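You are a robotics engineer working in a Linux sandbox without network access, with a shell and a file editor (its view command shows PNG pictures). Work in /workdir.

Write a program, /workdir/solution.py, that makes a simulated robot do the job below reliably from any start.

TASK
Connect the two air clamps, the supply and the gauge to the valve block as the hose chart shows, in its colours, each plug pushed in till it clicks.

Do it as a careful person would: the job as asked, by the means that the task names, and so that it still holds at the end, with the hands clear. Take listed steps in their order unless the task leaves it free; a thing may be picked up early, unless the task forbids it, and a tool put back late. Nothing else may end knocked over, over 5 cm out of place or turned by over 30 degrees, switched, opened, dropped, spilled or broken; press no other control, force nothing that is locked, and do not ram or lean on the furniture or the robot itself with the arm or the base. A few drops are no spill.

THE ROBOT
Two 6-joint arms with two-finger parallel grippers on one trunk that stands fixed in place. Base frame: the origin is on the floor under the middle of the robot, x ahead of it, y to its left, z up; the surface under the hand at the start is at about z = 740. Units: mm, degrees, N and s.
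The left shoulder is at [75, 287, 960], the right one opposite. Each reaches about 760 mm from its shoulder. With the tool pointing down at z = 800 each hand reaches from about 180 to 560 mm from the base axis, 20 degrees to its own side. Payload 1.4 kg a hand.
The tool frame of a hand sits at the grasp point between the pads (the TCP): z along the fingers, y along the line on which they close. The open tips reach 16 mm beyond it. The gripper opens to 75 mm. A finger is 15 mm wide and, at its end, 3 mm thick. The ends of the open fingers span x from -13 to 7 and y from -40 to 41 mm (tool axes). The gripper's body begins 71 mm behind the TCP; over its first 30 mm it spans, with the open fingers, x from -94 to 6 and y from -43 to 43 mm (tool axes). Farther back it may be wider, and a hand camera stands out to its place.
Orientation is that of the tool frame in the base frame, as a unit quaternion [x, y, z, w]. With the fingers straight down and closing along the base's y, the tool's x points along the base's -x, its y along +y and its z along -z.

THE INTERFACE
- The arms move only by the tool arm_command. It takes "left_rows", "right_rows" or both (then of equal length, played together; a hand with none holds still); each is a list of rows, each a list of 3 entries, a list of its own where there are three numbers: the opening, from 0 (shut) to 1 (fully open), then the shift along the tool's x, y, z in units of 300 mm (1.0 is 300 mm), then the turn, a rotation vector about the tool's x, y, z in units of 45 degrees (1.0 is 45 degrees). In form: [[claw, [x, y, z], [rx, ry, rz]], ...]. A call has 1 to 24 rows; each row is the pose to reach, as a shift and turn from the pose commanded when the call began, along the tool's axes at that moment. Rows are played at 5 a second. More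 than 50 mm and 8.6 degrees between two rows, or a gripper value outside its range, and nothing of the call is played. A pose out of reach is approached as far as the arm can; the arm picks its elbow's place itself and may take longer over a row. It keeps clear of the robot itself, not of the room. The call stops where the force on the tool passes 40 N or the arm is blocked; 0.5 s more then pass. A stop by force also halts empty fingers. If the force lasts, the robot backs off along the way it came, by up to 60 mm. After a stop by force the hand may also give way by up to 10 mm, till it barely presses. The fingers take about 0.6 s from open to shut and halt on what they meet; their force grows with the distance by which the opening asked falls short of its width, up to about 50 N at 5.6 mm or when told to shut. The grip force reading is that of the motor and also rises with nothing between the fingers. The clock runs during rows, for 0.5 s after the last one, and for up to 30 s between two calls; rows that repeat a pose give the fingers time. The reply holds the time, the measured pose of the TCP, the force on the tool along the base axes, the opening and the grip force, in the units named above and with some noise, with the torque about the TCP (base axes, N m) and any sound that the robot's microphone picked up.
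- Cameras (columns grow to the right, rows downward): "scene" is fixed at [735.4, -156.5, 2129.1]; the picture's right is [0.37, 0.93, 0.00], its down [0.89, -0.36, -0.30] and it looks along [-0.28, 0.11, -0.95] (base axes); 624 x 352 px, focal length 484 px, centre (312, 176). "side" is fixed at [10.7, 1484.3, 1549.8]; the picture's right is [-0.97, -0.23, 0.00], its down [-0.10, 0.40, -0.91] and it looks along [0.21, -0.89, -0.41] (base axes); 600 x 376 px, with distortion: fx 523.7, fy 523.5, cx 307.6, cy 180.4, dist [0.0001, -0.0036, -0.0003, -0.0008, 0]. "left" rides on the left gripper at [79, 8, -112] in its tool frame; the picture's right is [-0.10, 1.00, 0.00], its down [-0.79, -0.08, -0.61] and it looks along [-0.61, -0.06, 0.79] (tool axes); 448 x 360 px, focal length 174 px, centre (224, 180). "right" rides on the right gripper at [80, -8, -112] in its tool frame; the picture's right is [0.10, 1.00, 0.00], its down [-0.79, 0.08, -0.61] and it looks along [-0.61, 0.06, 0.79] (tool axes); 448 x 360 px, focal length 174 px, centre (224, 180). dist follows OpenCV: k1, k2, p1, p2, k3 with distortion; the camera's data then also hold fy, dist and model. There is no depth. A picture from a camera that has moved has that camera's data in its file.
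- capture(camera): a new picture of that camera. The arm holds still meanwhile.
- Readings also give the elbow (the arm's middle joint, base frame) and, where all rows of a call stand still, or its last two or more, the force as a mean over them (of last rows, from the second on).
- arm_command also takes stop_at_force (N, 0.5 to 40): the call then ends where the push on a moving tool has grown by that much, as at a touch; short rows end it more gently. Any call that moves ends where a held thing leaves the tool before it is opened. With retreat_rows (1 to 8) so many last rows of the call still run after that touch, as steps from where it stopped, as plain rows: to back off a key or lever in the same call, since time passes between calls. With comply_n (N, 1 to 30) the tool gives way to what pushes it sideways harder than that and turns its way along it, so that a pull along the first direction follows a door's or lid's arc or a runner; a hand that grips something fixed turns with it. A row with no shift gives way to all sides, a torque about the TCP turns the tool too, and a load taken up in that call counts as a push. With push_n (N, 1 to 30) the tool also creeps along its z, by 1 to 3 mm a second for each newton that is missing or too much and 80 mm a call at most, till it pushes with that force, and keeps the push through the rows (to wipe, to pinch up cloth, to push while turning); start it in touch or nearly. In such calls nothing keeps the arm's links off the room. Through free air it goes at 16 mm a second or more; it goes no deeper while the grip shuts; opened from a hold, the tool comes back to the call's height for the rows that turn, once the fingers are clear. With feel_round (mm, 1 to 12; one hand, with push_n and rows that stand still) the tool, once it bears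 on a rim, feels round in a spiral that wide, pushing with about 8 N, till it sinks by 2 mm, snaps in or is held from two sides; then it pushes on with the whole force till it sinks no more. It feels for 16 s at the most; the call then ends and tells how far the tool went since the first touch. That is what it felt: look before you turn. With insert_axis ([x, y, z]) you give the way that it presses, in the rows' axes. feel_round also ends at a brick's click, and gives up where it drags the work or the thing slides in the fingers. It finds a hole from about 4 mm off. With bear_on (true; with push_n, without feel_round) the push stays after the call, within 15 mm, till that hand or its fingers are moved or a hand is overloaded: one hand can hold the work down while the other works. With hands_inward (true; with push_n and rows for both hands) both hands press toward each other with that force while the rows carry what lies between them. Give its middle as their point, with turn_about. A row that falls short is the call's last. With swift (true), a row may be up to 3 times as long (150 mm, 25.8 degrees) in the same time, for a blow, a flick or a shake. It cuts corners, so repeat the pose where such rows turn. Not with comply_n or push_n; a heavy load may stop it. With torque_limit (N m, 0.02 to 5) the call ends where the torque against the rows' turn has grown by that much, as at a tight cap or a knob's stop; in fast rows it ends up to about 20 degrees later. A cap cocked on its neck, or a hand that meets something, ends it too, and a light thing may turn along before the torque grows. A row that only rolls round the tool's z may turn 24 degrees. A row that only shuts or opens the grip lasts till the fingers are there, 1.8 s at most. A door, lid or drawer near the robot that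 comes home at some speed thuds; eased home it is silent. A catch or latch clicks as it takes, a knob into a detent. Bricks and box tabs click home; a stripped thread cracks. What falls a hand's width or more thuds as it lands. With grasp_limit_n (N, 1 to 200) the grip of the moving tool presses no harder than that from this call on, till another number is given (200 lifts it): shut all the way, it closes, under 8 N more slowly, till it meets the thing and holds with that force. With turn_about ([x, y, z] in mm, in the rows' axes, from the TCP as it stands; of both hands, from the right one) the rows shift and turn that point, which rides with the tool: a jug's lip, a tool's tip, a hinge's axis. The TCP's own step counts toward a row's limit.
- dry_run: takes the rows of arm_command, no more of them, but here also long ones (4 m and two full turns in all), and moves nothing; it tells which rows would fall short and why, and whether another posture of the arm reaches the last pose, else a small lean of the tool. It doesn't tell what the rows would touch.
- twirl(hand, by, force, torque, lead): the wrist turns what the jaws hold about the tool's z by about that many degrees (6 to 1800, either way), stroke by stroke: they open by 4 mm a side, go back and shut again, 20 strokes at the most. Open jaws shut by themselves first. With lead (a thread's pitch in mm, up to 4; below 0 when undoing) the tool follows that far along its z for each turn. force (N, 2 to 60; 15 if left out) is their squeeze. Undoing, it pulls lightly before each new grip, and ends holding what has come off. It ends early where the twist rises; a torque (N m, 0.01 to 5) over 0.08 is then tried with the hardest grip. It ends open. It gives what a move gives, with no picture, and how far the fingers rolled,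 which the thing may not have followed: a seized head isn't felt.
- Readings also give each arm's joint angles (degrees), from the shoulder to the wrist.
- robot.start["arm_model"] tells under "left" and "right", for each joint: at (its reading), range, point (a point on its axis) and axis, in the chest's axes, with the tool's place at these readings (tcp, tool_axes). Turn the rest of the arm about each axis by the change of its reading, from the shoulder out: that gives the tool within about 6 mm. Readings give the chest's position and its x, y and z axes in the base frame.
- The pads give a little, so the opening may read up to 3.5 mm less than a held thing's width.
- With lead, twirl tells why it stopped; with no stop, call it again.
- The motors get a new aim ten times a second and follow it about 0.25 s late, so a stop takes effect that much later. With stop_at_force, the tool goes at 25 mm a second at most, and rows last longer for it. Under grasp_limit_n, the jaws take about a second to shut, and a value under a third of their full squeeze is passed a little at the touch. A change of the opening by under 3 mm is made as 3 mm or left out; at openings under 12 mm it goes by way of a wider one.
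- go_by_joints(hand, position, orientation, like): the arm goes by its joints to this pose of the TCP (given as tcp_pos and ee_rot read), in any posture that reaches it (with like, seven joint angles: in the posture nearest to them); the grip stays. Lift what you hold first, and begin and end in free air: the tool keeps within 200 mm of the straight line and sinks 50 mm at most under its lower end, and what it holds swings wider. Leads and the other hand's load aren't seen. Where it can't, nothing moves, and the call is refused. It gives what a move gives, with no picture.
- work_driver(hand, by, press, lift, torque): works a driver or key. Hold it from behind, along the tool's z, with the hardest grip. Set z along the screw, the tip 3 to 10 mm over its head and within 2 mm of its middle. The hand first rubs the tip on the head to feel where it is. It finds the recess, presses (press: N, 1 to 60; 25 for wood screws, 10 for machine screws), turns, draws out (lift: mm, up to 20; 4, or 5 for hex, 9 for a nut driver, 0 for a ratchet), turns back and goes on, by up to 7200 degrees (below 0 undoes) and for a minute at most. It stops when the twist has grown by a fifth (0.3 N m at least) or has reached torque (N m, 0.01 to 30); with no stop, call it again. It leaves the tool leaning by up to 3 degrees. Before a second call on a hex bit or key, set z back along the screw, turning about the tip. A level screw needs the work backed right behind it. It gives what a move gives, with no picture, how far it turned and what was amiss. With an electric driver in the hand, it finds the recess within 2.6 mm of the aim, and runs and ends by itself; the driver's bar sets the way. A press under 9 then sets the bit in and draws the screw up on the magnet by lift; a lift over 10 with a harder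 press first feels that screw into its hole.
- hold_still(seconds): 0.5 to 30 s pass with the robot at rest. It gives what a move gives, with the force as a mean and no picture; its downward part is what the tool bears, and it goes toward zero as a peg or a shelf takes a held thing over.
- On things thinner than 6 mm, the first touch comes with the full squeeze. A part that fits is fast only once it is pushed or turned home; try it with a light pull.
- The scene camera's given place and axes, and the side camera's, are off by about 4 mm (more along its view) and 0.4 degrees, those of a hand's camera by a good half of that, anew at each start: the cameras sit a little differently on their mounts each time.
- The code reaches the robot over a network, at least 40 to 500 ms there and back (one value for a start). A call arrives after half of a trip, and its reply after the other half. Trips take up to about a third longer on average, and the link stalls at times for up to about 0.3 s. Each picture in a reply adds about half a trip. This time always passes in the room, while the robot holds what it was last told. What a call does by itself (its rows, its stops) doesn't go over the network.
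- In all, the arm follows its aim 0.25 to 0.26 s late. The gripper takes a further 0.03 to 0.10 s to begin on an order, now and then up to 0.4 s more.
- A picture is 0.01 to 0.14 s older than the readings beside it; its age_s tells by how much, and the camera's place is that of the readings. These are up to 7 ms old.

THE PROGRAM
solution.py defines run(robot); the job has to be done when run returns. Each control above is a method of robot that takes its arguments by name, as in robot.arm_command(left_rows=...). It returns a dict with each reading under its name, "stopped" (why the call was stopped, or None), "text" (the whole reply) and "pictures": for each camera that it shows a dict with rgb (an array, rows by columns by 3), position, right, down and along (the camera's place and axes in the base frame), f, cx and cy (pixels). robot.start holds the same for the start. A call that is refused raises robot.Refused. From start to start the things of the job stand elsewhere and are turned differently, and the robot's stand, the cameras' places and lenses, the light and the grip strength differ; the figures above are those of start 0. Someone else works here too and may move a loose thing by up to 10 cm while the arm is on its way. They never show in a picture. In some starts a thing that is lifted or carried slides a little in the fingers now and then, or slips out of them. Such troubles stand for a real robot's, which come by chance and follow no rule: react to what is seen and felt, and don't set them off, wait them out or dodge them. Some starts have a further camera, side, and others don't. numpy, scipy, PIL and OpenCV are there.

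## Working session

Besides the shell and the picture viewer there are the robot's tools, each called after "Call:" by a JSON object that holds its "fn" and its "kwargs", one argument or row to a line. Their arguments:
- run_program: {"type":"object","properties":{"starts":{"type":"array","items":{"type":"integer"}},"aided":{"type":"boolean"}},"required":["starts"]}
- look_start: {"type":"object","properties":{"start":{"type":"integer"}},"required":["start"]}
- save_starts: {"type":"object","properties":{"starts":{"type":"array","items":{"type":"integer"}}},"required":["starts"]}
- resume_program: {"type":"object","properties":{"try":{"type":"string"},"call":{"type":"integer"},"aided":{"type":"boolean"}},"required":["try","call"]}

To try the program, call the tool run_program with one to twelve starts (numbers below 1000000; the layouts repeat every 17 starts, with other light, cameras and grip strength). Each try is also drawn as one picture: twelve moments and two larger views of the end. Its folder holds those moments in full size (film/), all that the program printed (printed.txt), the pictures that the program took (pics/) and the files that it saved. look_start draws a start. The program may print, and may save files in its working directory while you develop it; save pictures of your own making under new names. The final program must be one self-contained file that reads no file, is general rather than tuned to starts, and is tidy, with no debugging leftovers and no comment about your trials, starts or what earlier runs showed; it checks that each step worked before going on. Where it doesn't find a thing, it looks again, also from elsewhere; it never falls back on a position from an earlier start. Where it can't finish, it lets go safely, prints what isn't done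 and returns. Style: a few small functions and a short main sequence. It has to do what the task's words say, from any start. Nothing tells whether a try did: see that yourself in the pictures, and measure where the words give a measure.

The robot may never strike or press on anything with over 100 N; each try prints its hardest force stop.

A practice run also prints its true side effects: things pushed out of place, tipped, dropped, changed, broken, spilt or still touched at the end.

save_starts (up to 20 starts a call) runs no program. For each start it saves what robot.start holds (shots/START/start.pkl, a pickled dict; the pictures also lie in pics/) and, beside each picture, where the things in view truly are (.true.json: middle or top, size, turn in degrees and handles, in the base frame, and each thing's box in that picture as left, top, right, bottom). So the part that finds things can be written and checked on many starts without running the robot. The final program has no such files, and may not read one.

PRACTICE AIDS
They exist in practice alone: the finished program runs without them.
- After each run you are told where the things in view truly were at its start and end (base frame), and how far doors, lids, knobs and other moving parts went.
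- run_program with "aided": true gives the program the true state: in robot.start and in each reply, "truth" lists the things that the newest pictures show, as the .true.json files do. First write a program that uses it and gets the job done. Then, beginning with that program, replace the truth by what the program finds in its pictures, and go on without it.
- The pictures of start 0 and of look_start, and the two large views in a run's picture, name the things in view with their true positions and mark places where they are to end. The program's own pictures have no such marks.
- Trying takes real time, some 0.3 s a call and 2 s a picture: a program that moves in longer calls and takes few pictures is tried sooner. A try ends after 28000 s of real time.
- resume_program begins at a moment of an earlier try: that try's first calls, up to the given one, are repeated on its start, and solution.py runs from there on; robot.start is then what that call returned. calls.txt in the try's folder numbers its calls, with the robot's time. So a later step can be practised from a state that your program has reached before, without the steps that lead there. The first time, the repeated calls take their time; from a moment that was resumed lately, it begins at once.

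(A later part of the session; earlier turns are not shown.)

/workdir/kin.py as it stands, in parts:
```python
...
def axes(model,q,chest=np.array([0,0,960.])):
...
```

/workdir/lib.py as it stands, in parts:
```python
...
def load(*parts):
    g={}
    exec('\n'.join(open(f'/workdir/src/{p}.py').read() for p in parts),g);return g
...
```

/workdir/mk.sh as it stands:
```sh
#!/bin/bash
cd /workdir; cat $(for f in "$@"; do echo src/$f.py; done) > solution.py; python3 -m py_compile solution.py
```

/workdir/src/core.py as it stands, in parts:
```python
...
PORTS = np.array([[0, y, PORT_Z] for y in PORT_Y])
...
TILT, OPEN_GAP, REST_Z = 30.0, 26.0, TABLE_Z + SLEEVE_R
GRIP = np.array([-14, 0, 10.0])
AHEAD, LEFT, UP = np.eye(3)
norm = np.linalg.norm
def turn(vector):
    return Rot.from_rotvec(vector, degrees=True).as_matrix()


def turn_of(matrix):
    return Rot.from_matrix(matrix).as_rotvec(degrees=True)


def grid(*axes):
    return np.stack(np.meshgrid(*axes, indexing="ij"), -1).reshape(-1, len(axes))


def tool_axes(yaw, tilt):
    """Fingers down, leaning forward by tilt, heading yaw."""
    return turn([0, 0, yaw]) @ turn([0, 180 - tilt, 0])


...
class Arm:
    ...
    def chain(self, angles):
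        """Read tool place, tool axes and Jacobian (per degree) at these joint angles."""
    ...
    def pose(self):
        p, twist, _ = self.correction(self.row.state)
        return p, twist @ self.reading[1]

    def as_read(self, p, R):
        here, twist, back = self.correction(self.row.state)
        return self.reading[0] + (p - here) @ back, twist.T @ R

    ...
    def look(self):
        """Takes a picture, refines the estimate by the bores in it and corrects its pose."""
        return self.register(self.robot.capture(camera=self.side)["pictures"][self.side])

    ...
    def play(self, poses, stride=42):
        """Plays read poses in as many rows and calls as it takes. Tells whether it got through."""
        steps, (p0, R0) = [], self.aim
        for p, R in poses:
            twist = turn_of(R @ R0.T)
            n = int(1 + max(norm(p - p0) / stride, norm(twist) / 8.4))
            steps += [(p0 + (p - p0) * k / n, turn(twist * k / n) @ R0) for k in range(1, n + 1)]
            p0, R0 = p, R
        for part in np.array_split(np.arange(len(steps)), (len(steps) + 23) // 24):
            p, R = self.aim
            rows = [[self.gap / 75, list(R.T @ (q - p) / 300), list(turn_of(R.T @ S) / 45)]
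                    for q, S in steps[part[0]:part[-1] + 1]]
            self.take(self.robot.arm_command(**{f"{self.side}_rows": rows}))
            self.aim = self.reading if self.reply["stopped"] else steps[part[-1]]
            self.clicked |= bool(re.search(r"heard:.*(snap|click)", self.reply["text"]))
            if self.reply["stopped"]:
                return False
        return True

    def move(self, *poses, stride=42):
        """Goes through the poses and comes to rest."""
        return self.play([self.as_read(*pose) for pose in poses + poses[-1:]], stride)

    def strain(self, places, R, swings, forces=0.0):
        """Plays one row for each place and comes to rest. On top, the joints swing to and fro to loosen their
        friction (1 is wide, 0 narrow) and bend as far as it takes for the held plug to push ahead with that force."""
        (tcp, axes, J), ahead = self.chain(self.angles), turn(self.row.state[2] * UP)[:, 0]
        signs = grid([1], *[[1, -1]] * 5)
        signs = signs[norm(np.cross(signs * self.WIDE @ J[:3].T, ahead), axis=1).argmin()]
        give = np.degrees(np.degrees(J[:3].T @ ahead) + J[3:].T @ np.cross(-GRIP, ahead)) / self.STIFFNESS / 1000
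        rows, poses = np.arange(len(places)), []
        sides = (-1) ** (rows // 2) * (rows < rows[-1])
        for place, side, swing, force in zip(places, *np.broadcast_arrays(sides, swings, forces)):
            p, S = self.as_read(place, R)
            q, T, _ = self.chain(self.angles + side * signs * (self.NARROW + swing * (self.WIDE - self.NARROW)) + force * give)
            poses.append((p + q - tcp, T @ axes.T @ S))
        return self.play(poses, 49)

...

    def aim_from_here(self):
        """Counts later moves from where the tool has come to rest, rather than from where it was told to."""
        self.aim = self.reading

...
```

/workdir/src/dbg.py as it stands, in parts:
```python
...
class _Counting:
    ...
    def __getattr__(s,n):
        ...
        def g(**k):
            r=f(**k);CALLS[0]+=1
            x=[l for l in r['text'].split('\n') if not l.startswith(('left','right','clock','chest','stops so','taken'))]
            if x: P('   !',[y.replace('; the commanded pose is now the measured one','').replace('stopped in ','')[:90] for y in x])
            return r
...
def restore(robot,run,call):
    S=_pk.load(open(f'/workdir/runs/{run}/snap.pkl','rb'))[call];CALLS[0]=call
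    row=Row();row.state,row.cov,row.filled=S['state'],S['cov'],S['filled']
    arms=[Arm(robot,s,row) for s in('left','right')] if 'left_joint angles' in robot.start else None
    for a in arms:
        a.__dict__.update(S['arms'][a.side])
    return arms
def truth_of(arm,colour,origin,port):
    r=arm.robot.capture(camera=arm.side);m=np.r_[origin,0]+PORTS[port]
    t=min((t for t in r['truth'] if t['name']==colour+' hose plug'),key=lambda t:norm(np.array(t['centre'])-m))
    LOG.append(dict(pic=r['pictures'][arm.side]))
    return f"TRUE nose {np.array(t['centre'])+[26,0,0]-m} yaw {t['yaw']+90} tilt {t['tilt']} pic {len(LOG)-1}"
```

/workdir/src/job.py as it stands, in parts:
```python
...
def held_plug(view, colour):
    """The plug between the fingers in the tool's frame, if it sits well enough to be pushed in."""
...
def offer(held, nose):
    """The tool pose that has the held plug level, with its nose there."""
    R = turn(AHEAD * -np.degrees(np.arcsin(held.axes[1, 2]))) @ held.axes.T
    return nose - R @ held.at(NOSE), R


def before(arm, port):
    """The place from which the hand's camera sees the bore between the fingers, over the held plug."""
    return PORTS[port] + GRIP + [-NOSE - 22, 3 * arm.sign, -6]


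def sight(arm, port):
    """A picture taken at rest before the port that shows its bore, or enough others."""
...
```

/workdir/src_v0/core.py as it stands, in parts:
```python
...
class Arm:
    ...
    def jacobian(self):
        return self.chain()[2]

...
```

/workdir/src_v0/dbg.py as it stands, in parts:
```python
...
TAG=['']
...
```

```bash
cd /workdir && cp -r src src_v2 && python3 - <<'EOF'
import re
s=open('src/core.py').read()
a=s.index('    def strain(');b=s.index('    def aim_from_here')
s=s[:a]+'''    def strain(self, places, R, offsets, forces=0.0):
        """Plays one row for each place. On top, the joints are told these offsets and, for the held plug to push
        ahead with these forces, as much more as they bend under them."""
        (tcp, axes, J), ahead, poses = self.chain(self.angles), turn(self.row.state[2] * UP)[:, 0], []
        give = np.degrees(np.degrees(J[:3].T @ ahead) + J[3:].T @ np.cross(-GRIP, ahead)) / self.STIFFNESS / 1000
        for place, offset in zip(places, offsets + np.outer(forces, give)):
            p, S = self.as_read(place, R)
            q, T, _ = self.chain(self.angles + offset)
            poses.append((p + q - tcp, T @ axes.T @ S))
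        return self.play(poses, 49)

    def dither(self, count, swings):
        """Joint offsets that swing to and fro to loosen the friction (1 is wide, 0 narrow) and hardly move the tool aside."""
        signs, rows = grid([1], *[[1, -1]] * 5), np.arange(count)
        signs = signs[norm(signs * self.WIDE @ self.jacobian[1:3].T, axis=1).argmin()]
        sides = (-1) ** (rows // 2) * (rows < count - 1)
        return sides[:, None] * signs * (self.NARROW + np.outer(swings, self.WIDE - self.NARROW))

    def lead(self, way):
        """Joint offsets that make up for friction while the tool creeps this way."""
        return np.sign(np.linalg.solve(self.jacobian, np.r_[way, 0, 0, 0])) * (self.WIDE + self.NARROW) / 2

    def wobble(self, p, R):
        """Goes to a pose with a dying wobble, which leaves no joint held off it by friction."""
        return self.strain([p] * 19, R, self.dither(19, 1 - np.arange(19) // 2 / 8))

'''+s[b:]
s=s.replace('''            self.aim = self.reading if self.reply["stopped"] else steps[part[-1]]
            self.clicked |= bool(re.search(r"heard:.*(snap|click)", self.reply["text"]))
            if self.reply["stopped"]:
                return False''','''            halted = self.reply["stopped"] or "out of reach" in self.reply["text"]
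            self.aim = self.reading if halted else steps[part[-1]]
            self.clicked |= bool(re.search(r"heard:.*(snap|click)", self.reply["text"]))
            if halted:
                return False''')
open('src/core.py','w').write(s)
s=open('src/dbg.py').read()
s=s.replace("if not l.startswith(('left','right','clock','chest','stops so','taken'))]","if 'out of reach' in l or not l.startswith(('left','right','clock','chest','stops so','taken'))] if n!='dry_run' else []")
s=s.replace("[:90]","[:130]")
open('src/dbg.py','w').write(s)
EOF
cat > src/e9.py <<'EOF'
RAY=np.array([1,0,-0.42])
def creep(arm,end,R,lead,force=0):
    back=np.r_[[20]*3,np.linspace(17,0,8)]
    places,offsets=end-np.outer(back,RAY),np.outer(np.where(back<20,1,-2),lead)
    if not force: return arm.strain(places,R,offsets)
    arm.strain(np.r_[places,end+np.outer(np.minimum(np.arange(13),6),AHEAD)],R,np.r_[offsets,arm.dither(13,0.6)],np.interp(np.arange(24),[10,14,18,20,23],[0,3,force,force,0]))
def main(robot):
    arms=restore(robot,'031_start1',42);arm=arms[0];TAG[0]='insert'
    global P
    PP=P;P=lambda *a:None
    rim=4
    for port in (0,2,4,6):
        goal=before(arm,port);p,R=arm.pose();level=tool_axes(0,TILT)
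        if port:
            arm.move((np.r_[goal[0]-25,p[1],830],level),(np.r_[goal[0]-25,goal[1],830],level),(goal-20*RAY,level),stride=20)
        lead=arm.lead(RAY)
        creep(arm,goal,level,lead);e0=arm.pose()[0]-goal;v=arm.look();p,R=arm.pose();miss=p-goal;tw=level@R.T
        held=held_plug(v,'yellow')
        PP(port,'miss',e0,miss,turn_of(tw),'held',level@held.centre,turn_of(level@held.axes),v.ports,lead)
        for off in ((0,0),(1.2,0),(-1.2,0),(0,1.2),(0,-1.2)):
            mouth, R = offer(held, PORTS[port])
            creep(arm,mouth+(rim+2.5)*RAY-miss+np.r_[0,off],tw@R,lead,11)
            d=arm.pose()[0]-mouth
            t=truth_of(arm,'yellow',(486,49.5),port) if d[0]<8 else ''
            arm.strain([mouth-miss]*4,tw@R,np.zeros((4,6)),[-2]*4)
            d2=arm.pose()[0]-mouth
            PP('  ',off,d,d2[0].round(1),t)
            if d2[0]>0: arm.strain(mouth + np.outer(np.linspace(0, -20, 6), AHEAD), R, arm.dither(6,0.6),[-4,-9,-9,-4,0,0])
EOF
./mk.sh core plug plan job dbg e9
```

```text
(no output)
```

Call:
{"fn": "resume_program", "kwargs": {
  "try": "031_start1",
  "call": 42,
  "aided": true
}}

```text
start 1: the program ran to its end; ended at 274 s after 69 calls; force stops 0; side effects: wj hose yellow a is still touched; picture: runs/038_start1/film.png
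truly, at the start (base frame, mm): yellow clamp hose middle [247.0, 288.0, 744.0]; yellow hose plug middle [354.0, 349.0, 747.0], turned -83.0 degrees; yellow hose plug middle [365.0, 254.0, 747.0], turned -83.0 degrees; blue clamp hose middle [327.0, 181.0, 744.0]; blue hose plug middle [442.0, 223.0, 747.0], turned -93.0 degrees; blue hose plug middle [437.0, 127.0, 747.0], turned -93.0 degrees; red clamp hose middle [262.0, 101.0, 746.0]; red hose plug middle [369.0, 163.0, 748.0], turned -81.0 degrees; red hose plug middle [379.0, 66.0, 747.0], turned -84.0 degrees; red clamp hose middle [249.0, 36.0, 746.0]; red hose plug middle [352.0, 102.0, 747.0], turned -79.0 degrees; red hose plug middle [368.0, 9.0, 747.0], turned -81.0 degrees; blue clamp hose middle [313.0, -124.0, 746.0]; blue hose plug middle [429.0, -99.0, 747.0], turned -102.0 degrees; blue hose plug middle [421.0, -179.0, 747.0], turned -95.0 degrees; white clamp hose middle [305.0, -174.0, 744.0]
truly, at the end (base frame, mm): yellow clamp hose middle [321.0, 118.0, 771.0]; yellow hose plug middle [431.0, 29.0, 782.0], turned -90.0 degrees; yellow hose plug middle [413.0, 218.0, 749.0], turned 117.0 degrees; blue clamp hose middle [352.0, 219.0, 760.0]; blue hose plug middle [474.0, 292.0, 785.0], turned -90.0 degrees; blue hose plug middle [446.0, 119.0, 748.0], turned -108.0 degrees; red clamp hose middle [265.0, 101.0, 745.0]; red hose plug middle [376.0, 160.0, 748.0], turned -82.0 degrees; red hose plug middle [379.0, 67.0, 748.0], turned -83.0 degrees; red clamp hose middle [249.0, 38.0, 746.0]; red hose plug middle [353.0, 103.0, 748.0], turned -81.0 degrees; red hose plug middle [368.0, 9.0, 748.0], turned -80.0 degrees; blue clamp hose middle [313.0, -124.0, 746.0]; blue hose plug middle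 [429.0, -99.0, 747.0], turned -102.0 degrees; blue hose plug middle [421.0, -179.0, 747.0], turned -95.0 degrees; white clamp hose middle [305.0, -174.0, 744.0]
[44] 0 miss [ 0.9  0.5  0.4] [-0.3  3.8  0.9] [-0.2 -0.5 -0.4] held [ 14.0  -2.7 -10.9] [-0.0  0.3 -0.8] [0, 2, 3] [ 0.5  1.3 -1.0 -1.0  0.9  0.7]
[46]    (0, 0) [12.8 -0.1 -2.0] 8.2 
[49]    (1.2, 0) [11.5 -0.1 -2.8] 10.0 
[52]    (-1.2, 0) [11.5 -0.7 -3.7] 9.7 
[55]    (0, 1.2) [11.2 -0.5 -3.7] 9.6 
[58]    (0, -1.2) [11.3 -0.4 -4.5] 10.0 
[62] 2 miss [ 0.6  0.6 -0.5] [ 0.8 -2.3 -1.0] [-0.0 -0.7  0.5] held [ 14.5  -2.8 -10.7] [-0.0 -5.3 -1.0] [0, 2, 3, 4, 5, 6, 7] [-0.5  1.3 -1.0 -1.0 -0.9 -0.7]
[65]    (0, 0) [ 4.8  1.8 -0.2] -13.3 TRUE nose [ 0.0  1.5  1.7] yaw 1.0 tilt 89 pic 2
[68]    (1.2, 0) [ 5.2  3.3 -8.2] -11.6 TRUE nose [ 0.0  3.5 -7.3] yaw 1.0 tilt 89 pic 3
[70]    (-1.2, 0) [13.7  0.0 -2.6] -9.8 
[73]    (0, 1.2) [ 4.9  2.1 -3.7] -14.1 TRUE nose [ 0.0  2.5 -2.3] yaw 1.0 tilt 89 pic 4
[76]    (0, -1.2) [ 5.4  2.1 -8.1] -11.8 TRUE nose [ 0.0  2.5 -6.3] yaw 1.0 tilt 90 pic 5
[79] 4 miss [ 1.7  0.4  0.4] [ 1.3  0.3 -0.1] [-0.0 -0.4  0.5] held [ 14.5  -2.6 -10.6] [-0.0 -6.3 -1.7] [2, 3, 4, 6, 7, 8, 9] [-0.5  1.3 -1.0 -1.0 -0.9 -0.7]
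[82]    (0, 0) [ 5.5  0.6  1.1] -11.1 TRUE nose [ 0.0  0.5  3.7] yaw 2.0 tilt 89 pic 7
[85]    (1.2, 0) [ 5.9  2.7 -4.1] -10.4 TRUE nose [ 0.0  2.5 -2.3] yaw 2.0 tilt 89 pic 8
[87]    (-1.2, 0) [14.1 -0.9 -2.5] 8.6 
[90]    (0, 1.2) [13.9 -1.1 -2.5] 8.3 
[93]    (0, -1.2) [14.0 -0.9 -2.7] -8.8 
[96] 6 miss [-0.2  2.2 -1.2] [-0.9  2.6 -1.9] [-0.8 -0.8  0.2] held [ 15.7  -2.9 -10.8] [ 0.0 -7.2 -1.9] [2, 3, 4, 5, 6, 8, 9, 10] [-0.5  1.3 -1.0 -1.0 -0.9 -0.7]
[99]    (0, 0) [ 7.0 -4.3  2.3] -7.5 TRUE nose [ 0.0 -4.5  4.7] yaw 2.0 tilt 89 pic 10
[101]    (1.2, 0) [15.3 -1.2 -2.7] 10.3 
[105]    (-1.2, 0) [ 7.2 -4.2 -1.4] -9.2 TRUE nose [ 0.0 -4.5  0.7] yaw 1.0 tilt 88 pic 11
[108]    (0, 1.2) [ 7.1 -3.0 -0.5] -9.7 TRUE nose [ 0.0 -2.5  1.7] yaw 1.0 tilt 88 pic 12
[110]    (0, -1.2) [15.0 -1.1 -3.2] 10.2 
FILLED [1] cpu 2
```

```bash
cd /workdir && python3 - <<'EOF'
s=open('src/e9.py').read()
s=s[:s.index('def main')]+'''def main(robot):
    arms=restore(robot,'031_start1',42);arm=arms[0];TAG[0]='insert'
    global P
    PP=P;P=lambda *a:None
    rng=np.random.default_rng(0)
    for port in (0,4):
        goal=before(arm,port)-[10,0,0];p,R=arm.pose();level=tool_axes(0,TILT)
        if port:
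            arm.move((np.r_[goal[0]-25,p[1],830],level),(np.r_[goal[0]-25,goal[1],830],level),(goal-20*RAY,level),stride=20)
        lead=arm.lead(RAY)
        for off in ([0,0,0],[-13,0,-12],[10,0,0],[-10,8,8],[-10,-8,0]):
            arm.move((goal+off,level));out=[]
            back=np.r_[[20]*3,np.linspace(17,0,8)]
            places,offsets=goal-np.outer(back,RAY),np.outer(np.where(back<20,1,-2),lead)
            arm.strain(places,level,offsets)
            e=arm.pose()[0]-goal
            J=arm.jacobian;lag=np.linalg.solve(J,np.r_[e,turn_of(arm.pose()[1]@level.T)])-lead
            arm.play([arm.aim]*4)
            PP(port,off,e,arm.pose()[0]-goal,np.round(lag,2).tolist())
'''
open('src/e9.py','w').write(s)
EOF
./mk.sh core plug plan job dbg e9
```

```text
(no output)
```

Call:
{"fn": "resume_program", "kwargs": {
  "try": "031_start1",
  "call": 42
}}

```text
start 1: the program ran to its end; ended at 148 s after 31 calls; force stops 0; side effects: wj hose yellow a is still touched; picture: runs/039_start1/film.png
truly, at the start (base frame, mm): yellow clamp hose middle [247.0, 288.0, 744.0]; yellow hose plug middle [354.0, 349.0, 747.0], turned -83.0 degrees; yellow hose plug middle [365.0, 254.0, 747.0], turned -83.0 degrees; blue clamp hose middle [327.0, 181.0, 744.0]; blue hose plug middle [442.0, 223.0, 747.0], turned -93.0 degrees; blue hose plug middle [437.0, 127.0, 747.0], turned -93.0 degrees; red clamp hose middle [262.0, 101.0, 746.0]; red hose plug middle [369.0, 163.0, 748.0], turned -81.0 degrees; red hose plug middle [379.0, 66.0, 747.0], turned -84.0 degrees; red clamp hose middle [249.0, 36.0, 746.0]; red hose plug middle [352.0, 102.0, 747.0], turned -79.0 degrees; red hose plug middle [368.0, 9.0, 747.0], turned -81.0 degrees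; blue clamp hose middle [313.0, -124.0, 746.0]; blue hose plug middle [429.0, -99.0, 747.0], turned -102.0 degrees; blue hose plug middle [421.0, -179.0, 747.0], turned -95.0 degrees; white clamp hose middle [305.0, -174.0, 744.0]
truly, at the end (base frame, mm): yellow clamp hose middle [303.0, 173.0, 774.0]; yellow hose plug middle [425.0, 116.0, 780.0], turned -91.0 degrees; yellow hose plug middle [396.0, 220.0, 748.0], turned 92.0 degrees; blue clamp hose middle [348.0, 227.0, 760.0]; blue hose plug middle [474.0, 292.0, 785.0], turned -90.0 degrees; blue hose plug middle [437.0, 124.0, 748.0], turned -109.0 degrees; red clamp hose middle [262.0, 104.0, 744.0]; red hose plug middle [369.0, 171.0, 748.0], turned -81.0 degrees; red hose plug middle [379.0, 67.0, 747.0], turned -83.0 degrees; red clamp hose middle [249.0, 38.0, 746.0]; red hose plug middle [353.0, 103.0, 748.0], turned -81.0 degrees; red hose plug middle [368.0, 9.0, 748.0], turned -80.0 degrees; blue clamp hose middle [313.0, -124.0, 746.0]; blue hose plug middle [429.0, -99.0, 747.0], turned -102.0 degrees; blue hose plug middle [421.0, -179.0, 747.0], turned -95.0 degrees; white clamp hose middle [305.0, -174.0, 744.0]
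[45] 0 [0, 0, 0] [ 1.1  1.1 -0.1] [ 1.6  1.1 -0.5] [-0.43, -0.94, 0.21, 1.84, -0.58, -0.67]
[48] 0 [-13, 0, -12] [ 1.3  1.6 -0.7] [ 1.5  1.6 -0.6] [-0.45, -0.78, 0.2, 1.67, -0.54, -0.83]
[51] 0 [10, 0, 0] [ 1.7  1.4  0.8] [ 2.2  1.5  1.0] [-0.49, -1.07, 0.27, 1.66, -0.64, -0.56]
[54] 0 [-10, 8, 8] [ 1.1  1.8  0.8] [ 1.4  1.8  0.9] [-0.47, -1.12, 0.28, 1.8, -0.51, -0.97]
[57] 0 [-10, -8, 0] [ 1.5  1.6  0.3] [ 1.6  1.6 -0.2] [-0.46, -0.97, 0.22, 1.72, -0.52, -0.71]
[61] 4 [0, 0, 0] [ 0.3  2.1 -0.4] [ 0.6  2.1 -0.4] [-0.05, -1.19, 0.61, 1.77, 0.22, 0.1]
[64] 4 [-13, 0, -12] [ 0.6  1.7 -0.3] [ 1.5  1.0 -0.0] [-0.06, -1.15, 0.53, 1.75, 0.12, 0.11]
[67] 4 [10, 0, 0] [ 2.1  1.1  0.7] [ 2.4  1.1  0.5] [0.09, -1.19, 0.54, 1.33, 0.59, 0.16]
[70] 4 [-10, 8, 8] [ 1.2  2.1 -0.3] [ 1.7  1.8 -0.2] [-0.1, -1.11, 0.51, 1.67, 0.24, 0.02]
[73] 4 [-10, -8, 0] [ 1.2  0.9  0.7] [ 1.5  0.7  0.9] [0.08, -1.14, 0.25, 2.02, 0.38, 0.29]
FILLED [1] cpu 0
```

```bash
cd /workdir && cat > src/e9.py <<'EOF'
def scrub(arm,spot,R,kind,amp,light,sw,zamp=4.5):
    k=np.arange(24)
    x=np.interp(k,[0,2,6],[-10,-10,0]);on=np.interp(k,[5,7,21,23],[0,1,1,0])
    if kind=='raster':
        y=amp*on*(-1)**((k+1)//2);z=np.interp(k,[0,7,21,23],[zamp,zamp,-zamp,-zamp/2])
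    elif kind=='slow':
        y=amp*on*np.sin((k-6)*np.pi/3);z=np.interp(k,[0,7,21,23],[zamp,zamp,-zamp,-zamp/2])
    elif kind=='circle':
        r=np.interp(k,[5,7,21,23],[0,.3,1,0]);y=amp*r*np.sin(k*np.pi/3);z=zamp*r*np.cos(k*np.pi/3)
    else: y=z=0*k
    arm.strain(spot+np.c_[x,y,z],R,arm.dither(24,sw),np.interp(k,[4,7,20,23],[0,light,light,4.5]))
def main(robot):
    arms=restore(robot,'031_start1',42);arm=arms[0];TAG[0]='insert'
    global P
    PP=P;P=lambda *a:None
    for port in (0,4):
        goal=before(arm,port);p,R=arm.pose();level=tool_axes(0,TILT)
        if port:
            arm.move((p-[30,0,0],level),(np.r_[goal[0]-25,p[1],830],level),(np.r_[goal[0]-25,goal[1],830],level),(goal,level),stride=20)
        held = held_plug(sight(arm, port), 'yellow');mouth, R = offer(held, PORTS[port])
        PP(port,'held',level@held.centre,turn_of(level@held.axes))
        scrub(arm,mouth+[4,0,-7],R,'none',0,1,.6);rim=(arm.pose()[0]-mouth)[0];PP('rim',arm.pose()[0]-mouth)
        rim=min(rim,6)
        for var in (('raster',9,1,.4),('raster',13,2,.4),('slow',11,1.5,.6),('circle',12,1.5,.6,7)):
            out=[]
            for off in ((3,0),(0,3),(-3,0),(0,-3)):
                scrub(arm,mouth+[rim,off[0],off[1]-.42*rim],R,*var)
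                d=arm.pose()[0]-mouth;out.append(f'{d}')
                if d[0]>rim+3.5: arm.strain([mouth+[rim,0,-.42*rim]]*4,R,arm.dither(4,.6),[-2,-5,-5,0])
            PP(var,*out)
EOF
./mk.sh core plug plan job dbg e9; sed -i 's/np.outer(swings, self.WIDE - self.NARROW)/np.multiply.outer(swings, self.WIDE - self.NARROW)/; s/offsets + np.outer(forces, give)/offsets + np.multiply.outer(forces, give)/' src/core.py; ./mk.sh core plug plan job dbg e9; nproc; uptime
```

```text
2
 12:11:25 up  4:23,  0 users,  load average: 0.00, 0.00, 0.00
```

Call:
{"fn": "resume_program", "kwargs": {
  "try": "031_start1",
  "call": 42
}}

```text
start 1: the program ran to its end; ended at 323 s after 59 calls; force stops 0; side effects: wj hose yellow a is still touched; picture: runs/040_start1/film.png
truly, at the start (base frame, mm): yellow clamp hose middle [247.0, 288.0, 744.0]; yellow hose plug middle [354.0, 349.0, 747.0], turned -83.0 degrees; yellow hose plug middle [365.0, 254.0, 747.0], turned -83.0 degrees; blue clamp hose middle [327.0, 181.0, 744.0]; blue hose plug middle [442.0, 223.0, 747.0], turned -93.0 degrees; blue hose plug middle [437.0, 127.0, 747.0], turned -93.0 degrees; red clamp hose middle [262.0, 101.0, 746.0]; red hose plug middle [369.0, 163.0, 748.0], turned -81.0 degrees; red hose plug middle [379.0, 66.0, 747.0], turned -84.0 degrees; red clamp hose middle [249.0, 36.0, 746.0]; red hose plug middle [352.0, 102.0, 747.0], turned -79.0 degrees; red hose plug middle [368.0, 9.0, 747.0], turned -81.0 degrees; blue clamp hose middle [313.0, -124.0, 746.0]; blue hose plug middle [429.0, -99.0, 747.0], turned -102.0 degrees; blue hose plug middle [421.0, -179.0, 747.0], turned -95.0 degrees; white clamp hose middle [305.0, -174.0, 744.0]
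truly, at the end (base frame, mm): yellow clamp hose middle [316.0, 182.0, 771.0]; yellow hose plug middle [448.0, 117.0, 779.0], turned -89.0 degrees; yellow hose plug middle [386.0, 284.0, 749.0], turned 117.0 degrees; blue clamp hose middle [348.0, 227.0, 758.0]; blue hose plug middle [474.0, 292.0, 785.0], turned -90.0 degrees; blue hose plug middle [437.0, 125.0, 748.0], turned -108.0 degrees; red clamp hose middle [262.0, 104.0, 744.0]; red hose plug middle [369.0, 171.0, 748.0], turned -81.0 degrees; red hose plug middle [379.0, 67.0, 747.0], turned -83.0 degrees; red clamp hose middle [249.0, 38.0, 746.0]; red hose plug middle [353.0, 103.0, 748.0], turned -81.0 degrees; red hose plug middle [368.0, 9.0, 748.0], turned -80.0 degrees; blue clamp hose middle [313.0, -124.0, 746.0]; blue hose plug middle [429.0, -99.0, 747.0], turned -102.0 degrees; blue hose plug middle [421.0, -179.0, 747.0], turned -95.0 degrees; white clamp hose middle [305.0, -174.0, 744.0]
[44] 0 held [ 14.5  -2.7 -10.9] [ 0.0 -0.5 -1.1]
[45] rim [ 5.2  1.7 -4.9]
[49] ('raster', 9, 1, 0.4) [ 5.3  3.6 -1.6] [ 5.4  1.2  0.8] [ 8.4 -1.5 -1.1] [ 8.2 -1.0 -1.8]
[54] ('raster', 13, 2, 0.4) [ 8.3  0.3 -1.7] [ 22.3  10.0  10.5] [ 8.3 -1.3 -2.4] [ 8.2 -0.9 -2.7]
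[59] ('slow', 11, 1.5, 0.6) [ 5.5  6.1 -1.9] [ 18.1   7.7   7.0] [ 8.3 -1.4 -2.6] [ 8.4 -0.7 -2.9]
[63] ('circle', 12, 1.5, 0.6, 7) [ 5.6  6.8 -2.7] [ 5.6  3.8 -0.2] [ 8.1 -1.4 -1.5] [ 8.0 -0.9 -2.2]
[67] 4 held [ 15.8  -2.8 -11.3] [-0.0 -2.3 -1.7]
[68] rim [ 7.6 -2.0 -2.3]
[76] ('raster', 9, 1, 0.4) [20.7 -1.7  9.5] [20.6 -4.2 10.9] [20.6 -8.6  6.9] [ 7.6  1.0 -5.9]
[85] ('raster', 13, 2, 0.4) [24.8 -8.0 10.3] [24.5 -8.6 11.3] [ 24.6 -12.4   7.6] [11.0  0.5 -4.8]
[93] ('slow', 11, 1.5, 0.6) [20.2 -3.8  7.1] [20.0 -3.5  8.3] [20.4 -9.0  4.7] [11.0  0.2 -4.9]
[101] ('circle', 12, 1.5, 0.6, 7) [ 7.4  3.8 -4.8] [ 19.4   1.6   9.2] [ 7.6 -1.1 -1.3] [10.7  0.4 -4.2]
FILLED [1] cpu 2
```

```bash
cd /workdir && cat > src/e9.py <<'EOF'
RAY=np.array([1,0,-0.42])
def touch(arm,mouth,R):
    advance=np.r_[-12,-9,np.linspace(-6,9,10)]
    arm.strain(mouth+np.outer(advance,RAY),R,arm.dither(12,.6),0)
    return (arm.pose()[0]-mouth)[0]
def scrub(arm,spot,R,amp=12,light=2,sw=.4):
    k=np.arange(24)
    y=amp*np.interp(k,[0,3,17,19],[0,1,1,0])*(-1)**((k+1)//2);z=np.interp(k,[0,3,18,20],[-1,-4,4,0])
    arm.strain(spot+np.c_[0*k,y,z],R,arm.dither(24,sw),np.interp(k,[0,18,22],[light,light,8]))
def main(robot):
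    arms=restore(robot,'031_start1',42);arm=arms[0];TAG[0]='insert'
    global P
    PP=P;P=lambda *a:None
    for port in (0,2,4,6):
        goal=before(arm,port);p,R=arm.pose();level=tool_axes(0,TILT)
        if port:
            arm.move((p-[30,0,0],level),(np.r_[goal[0]-25,p[1],830],level),(np.r_[goal[0]-25,goal[1],830],level),(goal,level),stride=20)
        held = held_plug(sight(arm, port), 'yellow');mouth, R = offer(held, PORTS[port])
        PP(port,'held',level@held.centre,turn_of(level@held.axes))
        for off in ((0,0),(2.5,0),(0,2.5),(-2.5,0),(0,-2.5)):
            m=mouth+np.r_[0,off]
            rim=touch(arm,m,R);d0=arm.pose()[0]-mouth
            scrub(arm,m+rim*RAY,R)
            d=arm.pose()[0]-mouth;PP('  ',off,d0,d,'IN' if 3<d[0]-rim<10 else '--')
            arm.strain([m+rim*RAY]*5,R,arm.dither(5,.6),[3,-2,-7,-7,-3] if 3<d[0]-rim<10 else [3,0,-1,-1,-1])
EOF
./mk.sh core plug plan job dbg e9
```

```text
(no output)
```

Call:
{"fn": "resume_program", "kwargs": {
  "try": "031_start1",
  "call": 42
}}

```text
start 1: the program ran to its end; ended at 332 s after 71 calls; force stops 0; side effects: wj hose yellow a is still touched; picture: runs/041_start1/film.png
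truly, at the start (base frame, mm): yellow clamp hose middle [247.0, 288.0, 744.0]; yellow hose plug middle [354.0, 349.0, 747.0], turned -83.0 degrees; yellow hose plug middle [365.0, 254.0, 747.0], turned -83.0 degrees; blue clamp hose middle [327.0, 181.0, 744.0]; blue hose plug middle [442.0, 223.0, 747.0], turned -93.0 degrees; blue hose plug middle [437.0, 127.0, 747.0], turned -93.0 degrees; red clamp hose middle [262.0, 101.0, 746.0]; red hose plug middle [369.0, 163.0, 748.0], turned -81.0 degrees; red hose plug middle [379.0, 66.0, 747.0], turned -84.0 degrees; red clamp hose middle [249.0, 36.0, 746.0]; red hose plug middle [352.0, 102.0, 747.0], turned -79.0 degrees; red hose plug middle [368.0, 9.0, 747.0], turned -81.0 degrees; blue clamp hose middle [313.0, -124.0, 746.0]; blue hose plug middle [429.0, -99.0, 747.0], turned -102.0 degrees; blue hose plug middle [421.0, -179.0, 747.0], turned -95.0 degrees; white clamp hose middle [305.0, -174.0, 744.0]
truly, at the end (base frame, mm): yellow clamp hose middle [326.0, 118.0, 769.0]; yellow hose plug middle [441.0, 36.0, 769.0], turned -89.0 degrees; yellow hose plug middle [416.0, 212.0, 749.0], turned 110.0 degrees; blue clamp hose middle [352.0, 218.0, 760.0]; blue hose plug middle [474.0, 292.0, 785.0], turned -90.0 degrees; blue hose plug middle [444.0, 114.0, 748.0], turned -111.0 degrees; red clamp hose middle [265.0, 101.0, 745.0]; red hose plug middle [377.0, 158.0, 748.0], turned -82.0 degrees; red hose plug middle [379.0, 67.0, 747.0], turned -83.0 degrees; red clamp hose middle [249.0, 38.0, 746.0]; red hose plug middle [353.0, 103.0, 748.0], turned -81.0 degrees; red hose plug middle [368.0, 9.0, 748.0], turned -80.0 degrees; blue clamp hose middle [313.0, -124.0, 746.0]; blue hose plug middle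 [429.0, -99.0, 747.0], turned -102.0 degrees; blue hose plug middle [421.0, -179.0, 747.0], turned -95.0 degrees; white clamp hose middle [305.0, -174.0, 744.0]
[44] 0 held [ 14.5  -2.7 -10.9] [ 0.0 -0.5 -1.1]
[46]    (0, 0) [ 4.1  2.3 -2.0] [ 8.0 -0.7  0.6] IN
[49]    (2.5, 0) [ 4.3  3.1 -4.4] [ 8.7  0.2  0.4] IN
[52]    (0, 2.5) [ 4.1  1.8 -1.6] [ 7.9 -1.4  1.6] IN
[55]    (-2.5, 0) [ 4.9 -0.6 -2.5] [ 9.1 -1.9  0.8] IN
[58]    (0, -2.5) [ 4.1  1.5 -6.4] [ 6.4 -0.1 -1.9] --
[62] 2 held [ 14.3  -3.3 -10.8] [ 0.0  1.0 -1.2]
[64]    (0, 0) [ 6.5  0.5 -2.1] [ 9.7  0.6 -0.2] IN
[67]    (2.5, 0) [ 6.3  0.6 -2.6] [ 9.4  1.4 -0.3] IN
[70]    (0, 2.5) [ 6.5 -0.0 -2.2] [ 8.9  0.9  0.1] --
[73]    (-2.5, 0) [ 4.5 -2.7 -3.9] [ 8.7  0.4 -0.3] IN
[76]    (0, -2.5) [ 4.5 -0.4 -8.2] [10.4  0.9 -0.7] IN
[80] 4 held [ 14.8  -2.5 -11.1] [-0.0  1.1 -2.2]
[82]    (0, 0) [ 5.6 -1.8 -1.2] [ 9.3  1.0  0.4] IN
[85]    (2.5, 0) [ 5.6  2.1 -2.9] [ 8.9  1.8  1.2] IN
[88]    (0, 2.5) [ 6.0 -1.0  0.2] [ 8.1  1.1  2.2] --
[91]    (-2.5, 0) [ 5.5 -3.3 -0.7] [ 8.7 -0.0  1.5] IN
[94]    (0, -2.5) [ 5.5 -2.0 -5.0] [ 11.0   0.5   0.3] IN
[98] 6 held [ 14.4  -3.0 -11.5] [ 0.0  3.5 -1.8]
[100]    (0, 0) [ 6.1 -0.5 -1.3] [10.1  1.9 -0.0] IN
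[103]    (2.5, 0) [ 6.9  1.2 -1.3] [ 11.9   2.3   0.2] IN
[106]    (0, 2.5) [ 6.0 -1.4  1.7] [ 8.4  2.0  3.9] --
[109]    (-2.5, 0) [ 5.9 -2.8  0.4] [ 10.5   1.5   1.2] IN
[112]    (0, -2.5) [ 6.0 -1.3 -4.1] [ 12.0   1.7   0.7] IN
FILLED [1] cpu 2
```

```bash
cd /workdir
python3 - <<'EOF'
import json,glob,numpy as np
for k in range(17):
    seen={}
    for f in glob.glob(f'/workdir/shots/{k}/pics/*.true.json'):
        d=json.load(open(f));d=d if isinstance(d,list) else d.get('things',d)
        for t in d:
            c=t.get('centre') or t.get('top')
            seen[(t['name'],tuple(c))]=t
    pl=sorted([(c[1],c[0],n[0].upper(),t['yaw']+90) for (n,c),t in seen.items() if n.endswith('plug')],reverse=True)
    blk=[c for (n,c) in seen if 'block' in n]
    y0=blk[0][1] if blk else 0
    print(k,blk[0][:2] if blk else None,' '.join(f'{c}({x:.0f},{y-y0:.0f},{a:.0f})' for y,x,c,a in pl))
EOF
```

```text
0 None Y(349,355,33) Y(382,288,41) B(411,202,-4) B(410,111,-2) R(369,70,4) R(376,-23,4) B(339,-40,40) R(452,-49,-7) R(447,-144,-7) B(399,-206,7)
1 None Y(354,349,7) Y(365,254,7) B(442,223,-3) R(369,163,9) B(437,127,-3) R(352,102,11) R(379,66,6) R(368,9,9) B(429,-99,-12) B(421,-179,-5)
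2 None Y(386,410,35) Y(439,336,38) B(381,251,-22) B(349,160,-22) R(360,15,7) R(449,-30,1) R(376,-66,10) R(451,-126,1) B(348,-159,30) B(397,-242,30)
3 None Y(388,452,-7) Y(376,357,-7) B(445,298,-14) B(422,205,-14) R(396,152,1) R(427,114,-8) R(412,95,16) R(393,7,-13) B(315,-92,35) B(362,-183,30)
4 None Y(526,309,-36) Y(469,232,-36) B(442,176,-13) B(419,82,-13) R(441,-66,-16) R(473,-107,12) R(419,-169,-21) R(501,-205,9) B(409,-240,-4) B(391,-330,-4)
5 None Y(372,385,27) Y(416,300,27) B(422,161,-20) R(424,113,3) B(376,48,-32) R(435,13,3) R(436,-26,-10) R(415,-120,-11) B(376,-183,-16) B(349,-275,-16)
6 None Y(510,534,-1) Y(508,438,-1) B(491,372,-4) B(484,276,-4) R(456,153,12) R(471,63,-23) R(485,43,4) R(449,-1,-10) B(474,-47,7) B(480,-120,15)
7 None Y(459,535,29) Y(506,452,29) B(428,275,5) R(464,231,13) B(436,179,5) R(483,139,12) R(453,75,10) R(470,-20,10) B(397,-54,32) B(447,-135,32)
8 None Y(456,303,-16) Y(429,210,-16) B(460,65,-7) R(441,18,-11) B(448,-31,-7) R(421,-75,-12) R(382,-125,16) R(409,-217,17) B(397,-271,1) B(398,-367,1)
9 None Y(422,286,-25) Y(381,199,-25) B(367,141,23) B(404,53,23) R(465,7,9) R(437,-53,8) R(481,-88,9) R(442,-150,7) B(485,-197,-32) B(434,-279,-32)
10 None B(446,309,-26) Y(375,291,-41) Y(340,236,-28) B(410,209,-31) R(449,12,1) R(439,-22,2) R(449,-84,0) R(443,-117,1) B(430,-159,8) B(444,-254,8)
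11 None Y(521,513,-21) Y(487,423,-21) B(380,256,-19) R(448,170,16) B(349,165,-19) R(496,122,-3) R(482,83,20) R(460,-24,-27) B(423,-62,0) B(422,-158,0)
12 None Y(351,360,20) Y(384,269,20) B(390,102,6) R(435,60,3) B(399,7,6) R(440,-36,3) R(385,-81,-3) R(394,-103,26) B(357,-227,-6) B(353,-316,-3)
13 None B(490,261,-8) Y(357,236,9) B(477,166,-8) Y(376,144,10) R(419,85,14) R(442,-8,14) R(453,-42,193) R(446,-83,139) B(511,-222,-21) B(488,-293,-11)
14 None Y(372,415,-24) Y(333,327,-24) B(380,253,0) B(380,157,0) R(423,116,6) R(417,37,-17) R(440,19,7) R(395,-32,-7) B(441,-142,2) B(444,-238,2)
15 None Y(404,523,-8) Y(390,428,-8) B(374,345,-38) B(314,270,-38) R(458,216,2) R(362,157,12) R(461,120,2) R(381,58,9) B(366,-62,35) B(422,-140,36)
16 None Y(489,354,6) Y(498,258,6) B(394,117,6) R(497,108,8) R(508,13,7) B(393,9,0) R(446,-70,-20) B(430,-115,3) R(410,-156,-21) B(444,-215,2)
```

```bash
cd /workdir && ls shots/13/pics && python3 - <<'EOF'
import cv2,numpy as np,glob
ims=[]
for k in (13,4,6,11,3,15):
    im=cv2.imread(glob.glob(f'/workdir/shots/{k}/pics/*scene.png')[0])
    ims.append(cv2.putText(im,str(k),(5,25),0,.9,(0,255,255),2))
h=max(i.shape[0] for i in ims);w=max(i.shape[1] for i in ims)
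ims=[cv2.resize(cv2.copyMakeBorder(i,0,h-i.shape[0],0,w-i.shape[1],0),None,fx=1.5,fy=1.5,interpolation=cv2.INTER_CUBIC) for i in ims]
cv2.imwrite('v.png',np.vstack([np.hstack(ims[i:i+2]) for i in (0,2,4)]))
EOF
```

```text
000_left.json
000_left.png
000_left.true.json
000_right.json
000_right.png
000_right.true.json
000_scene.json
000_scene.png
000_scene.true.json
000_side.json
000_side.png
000_side.true.json
```

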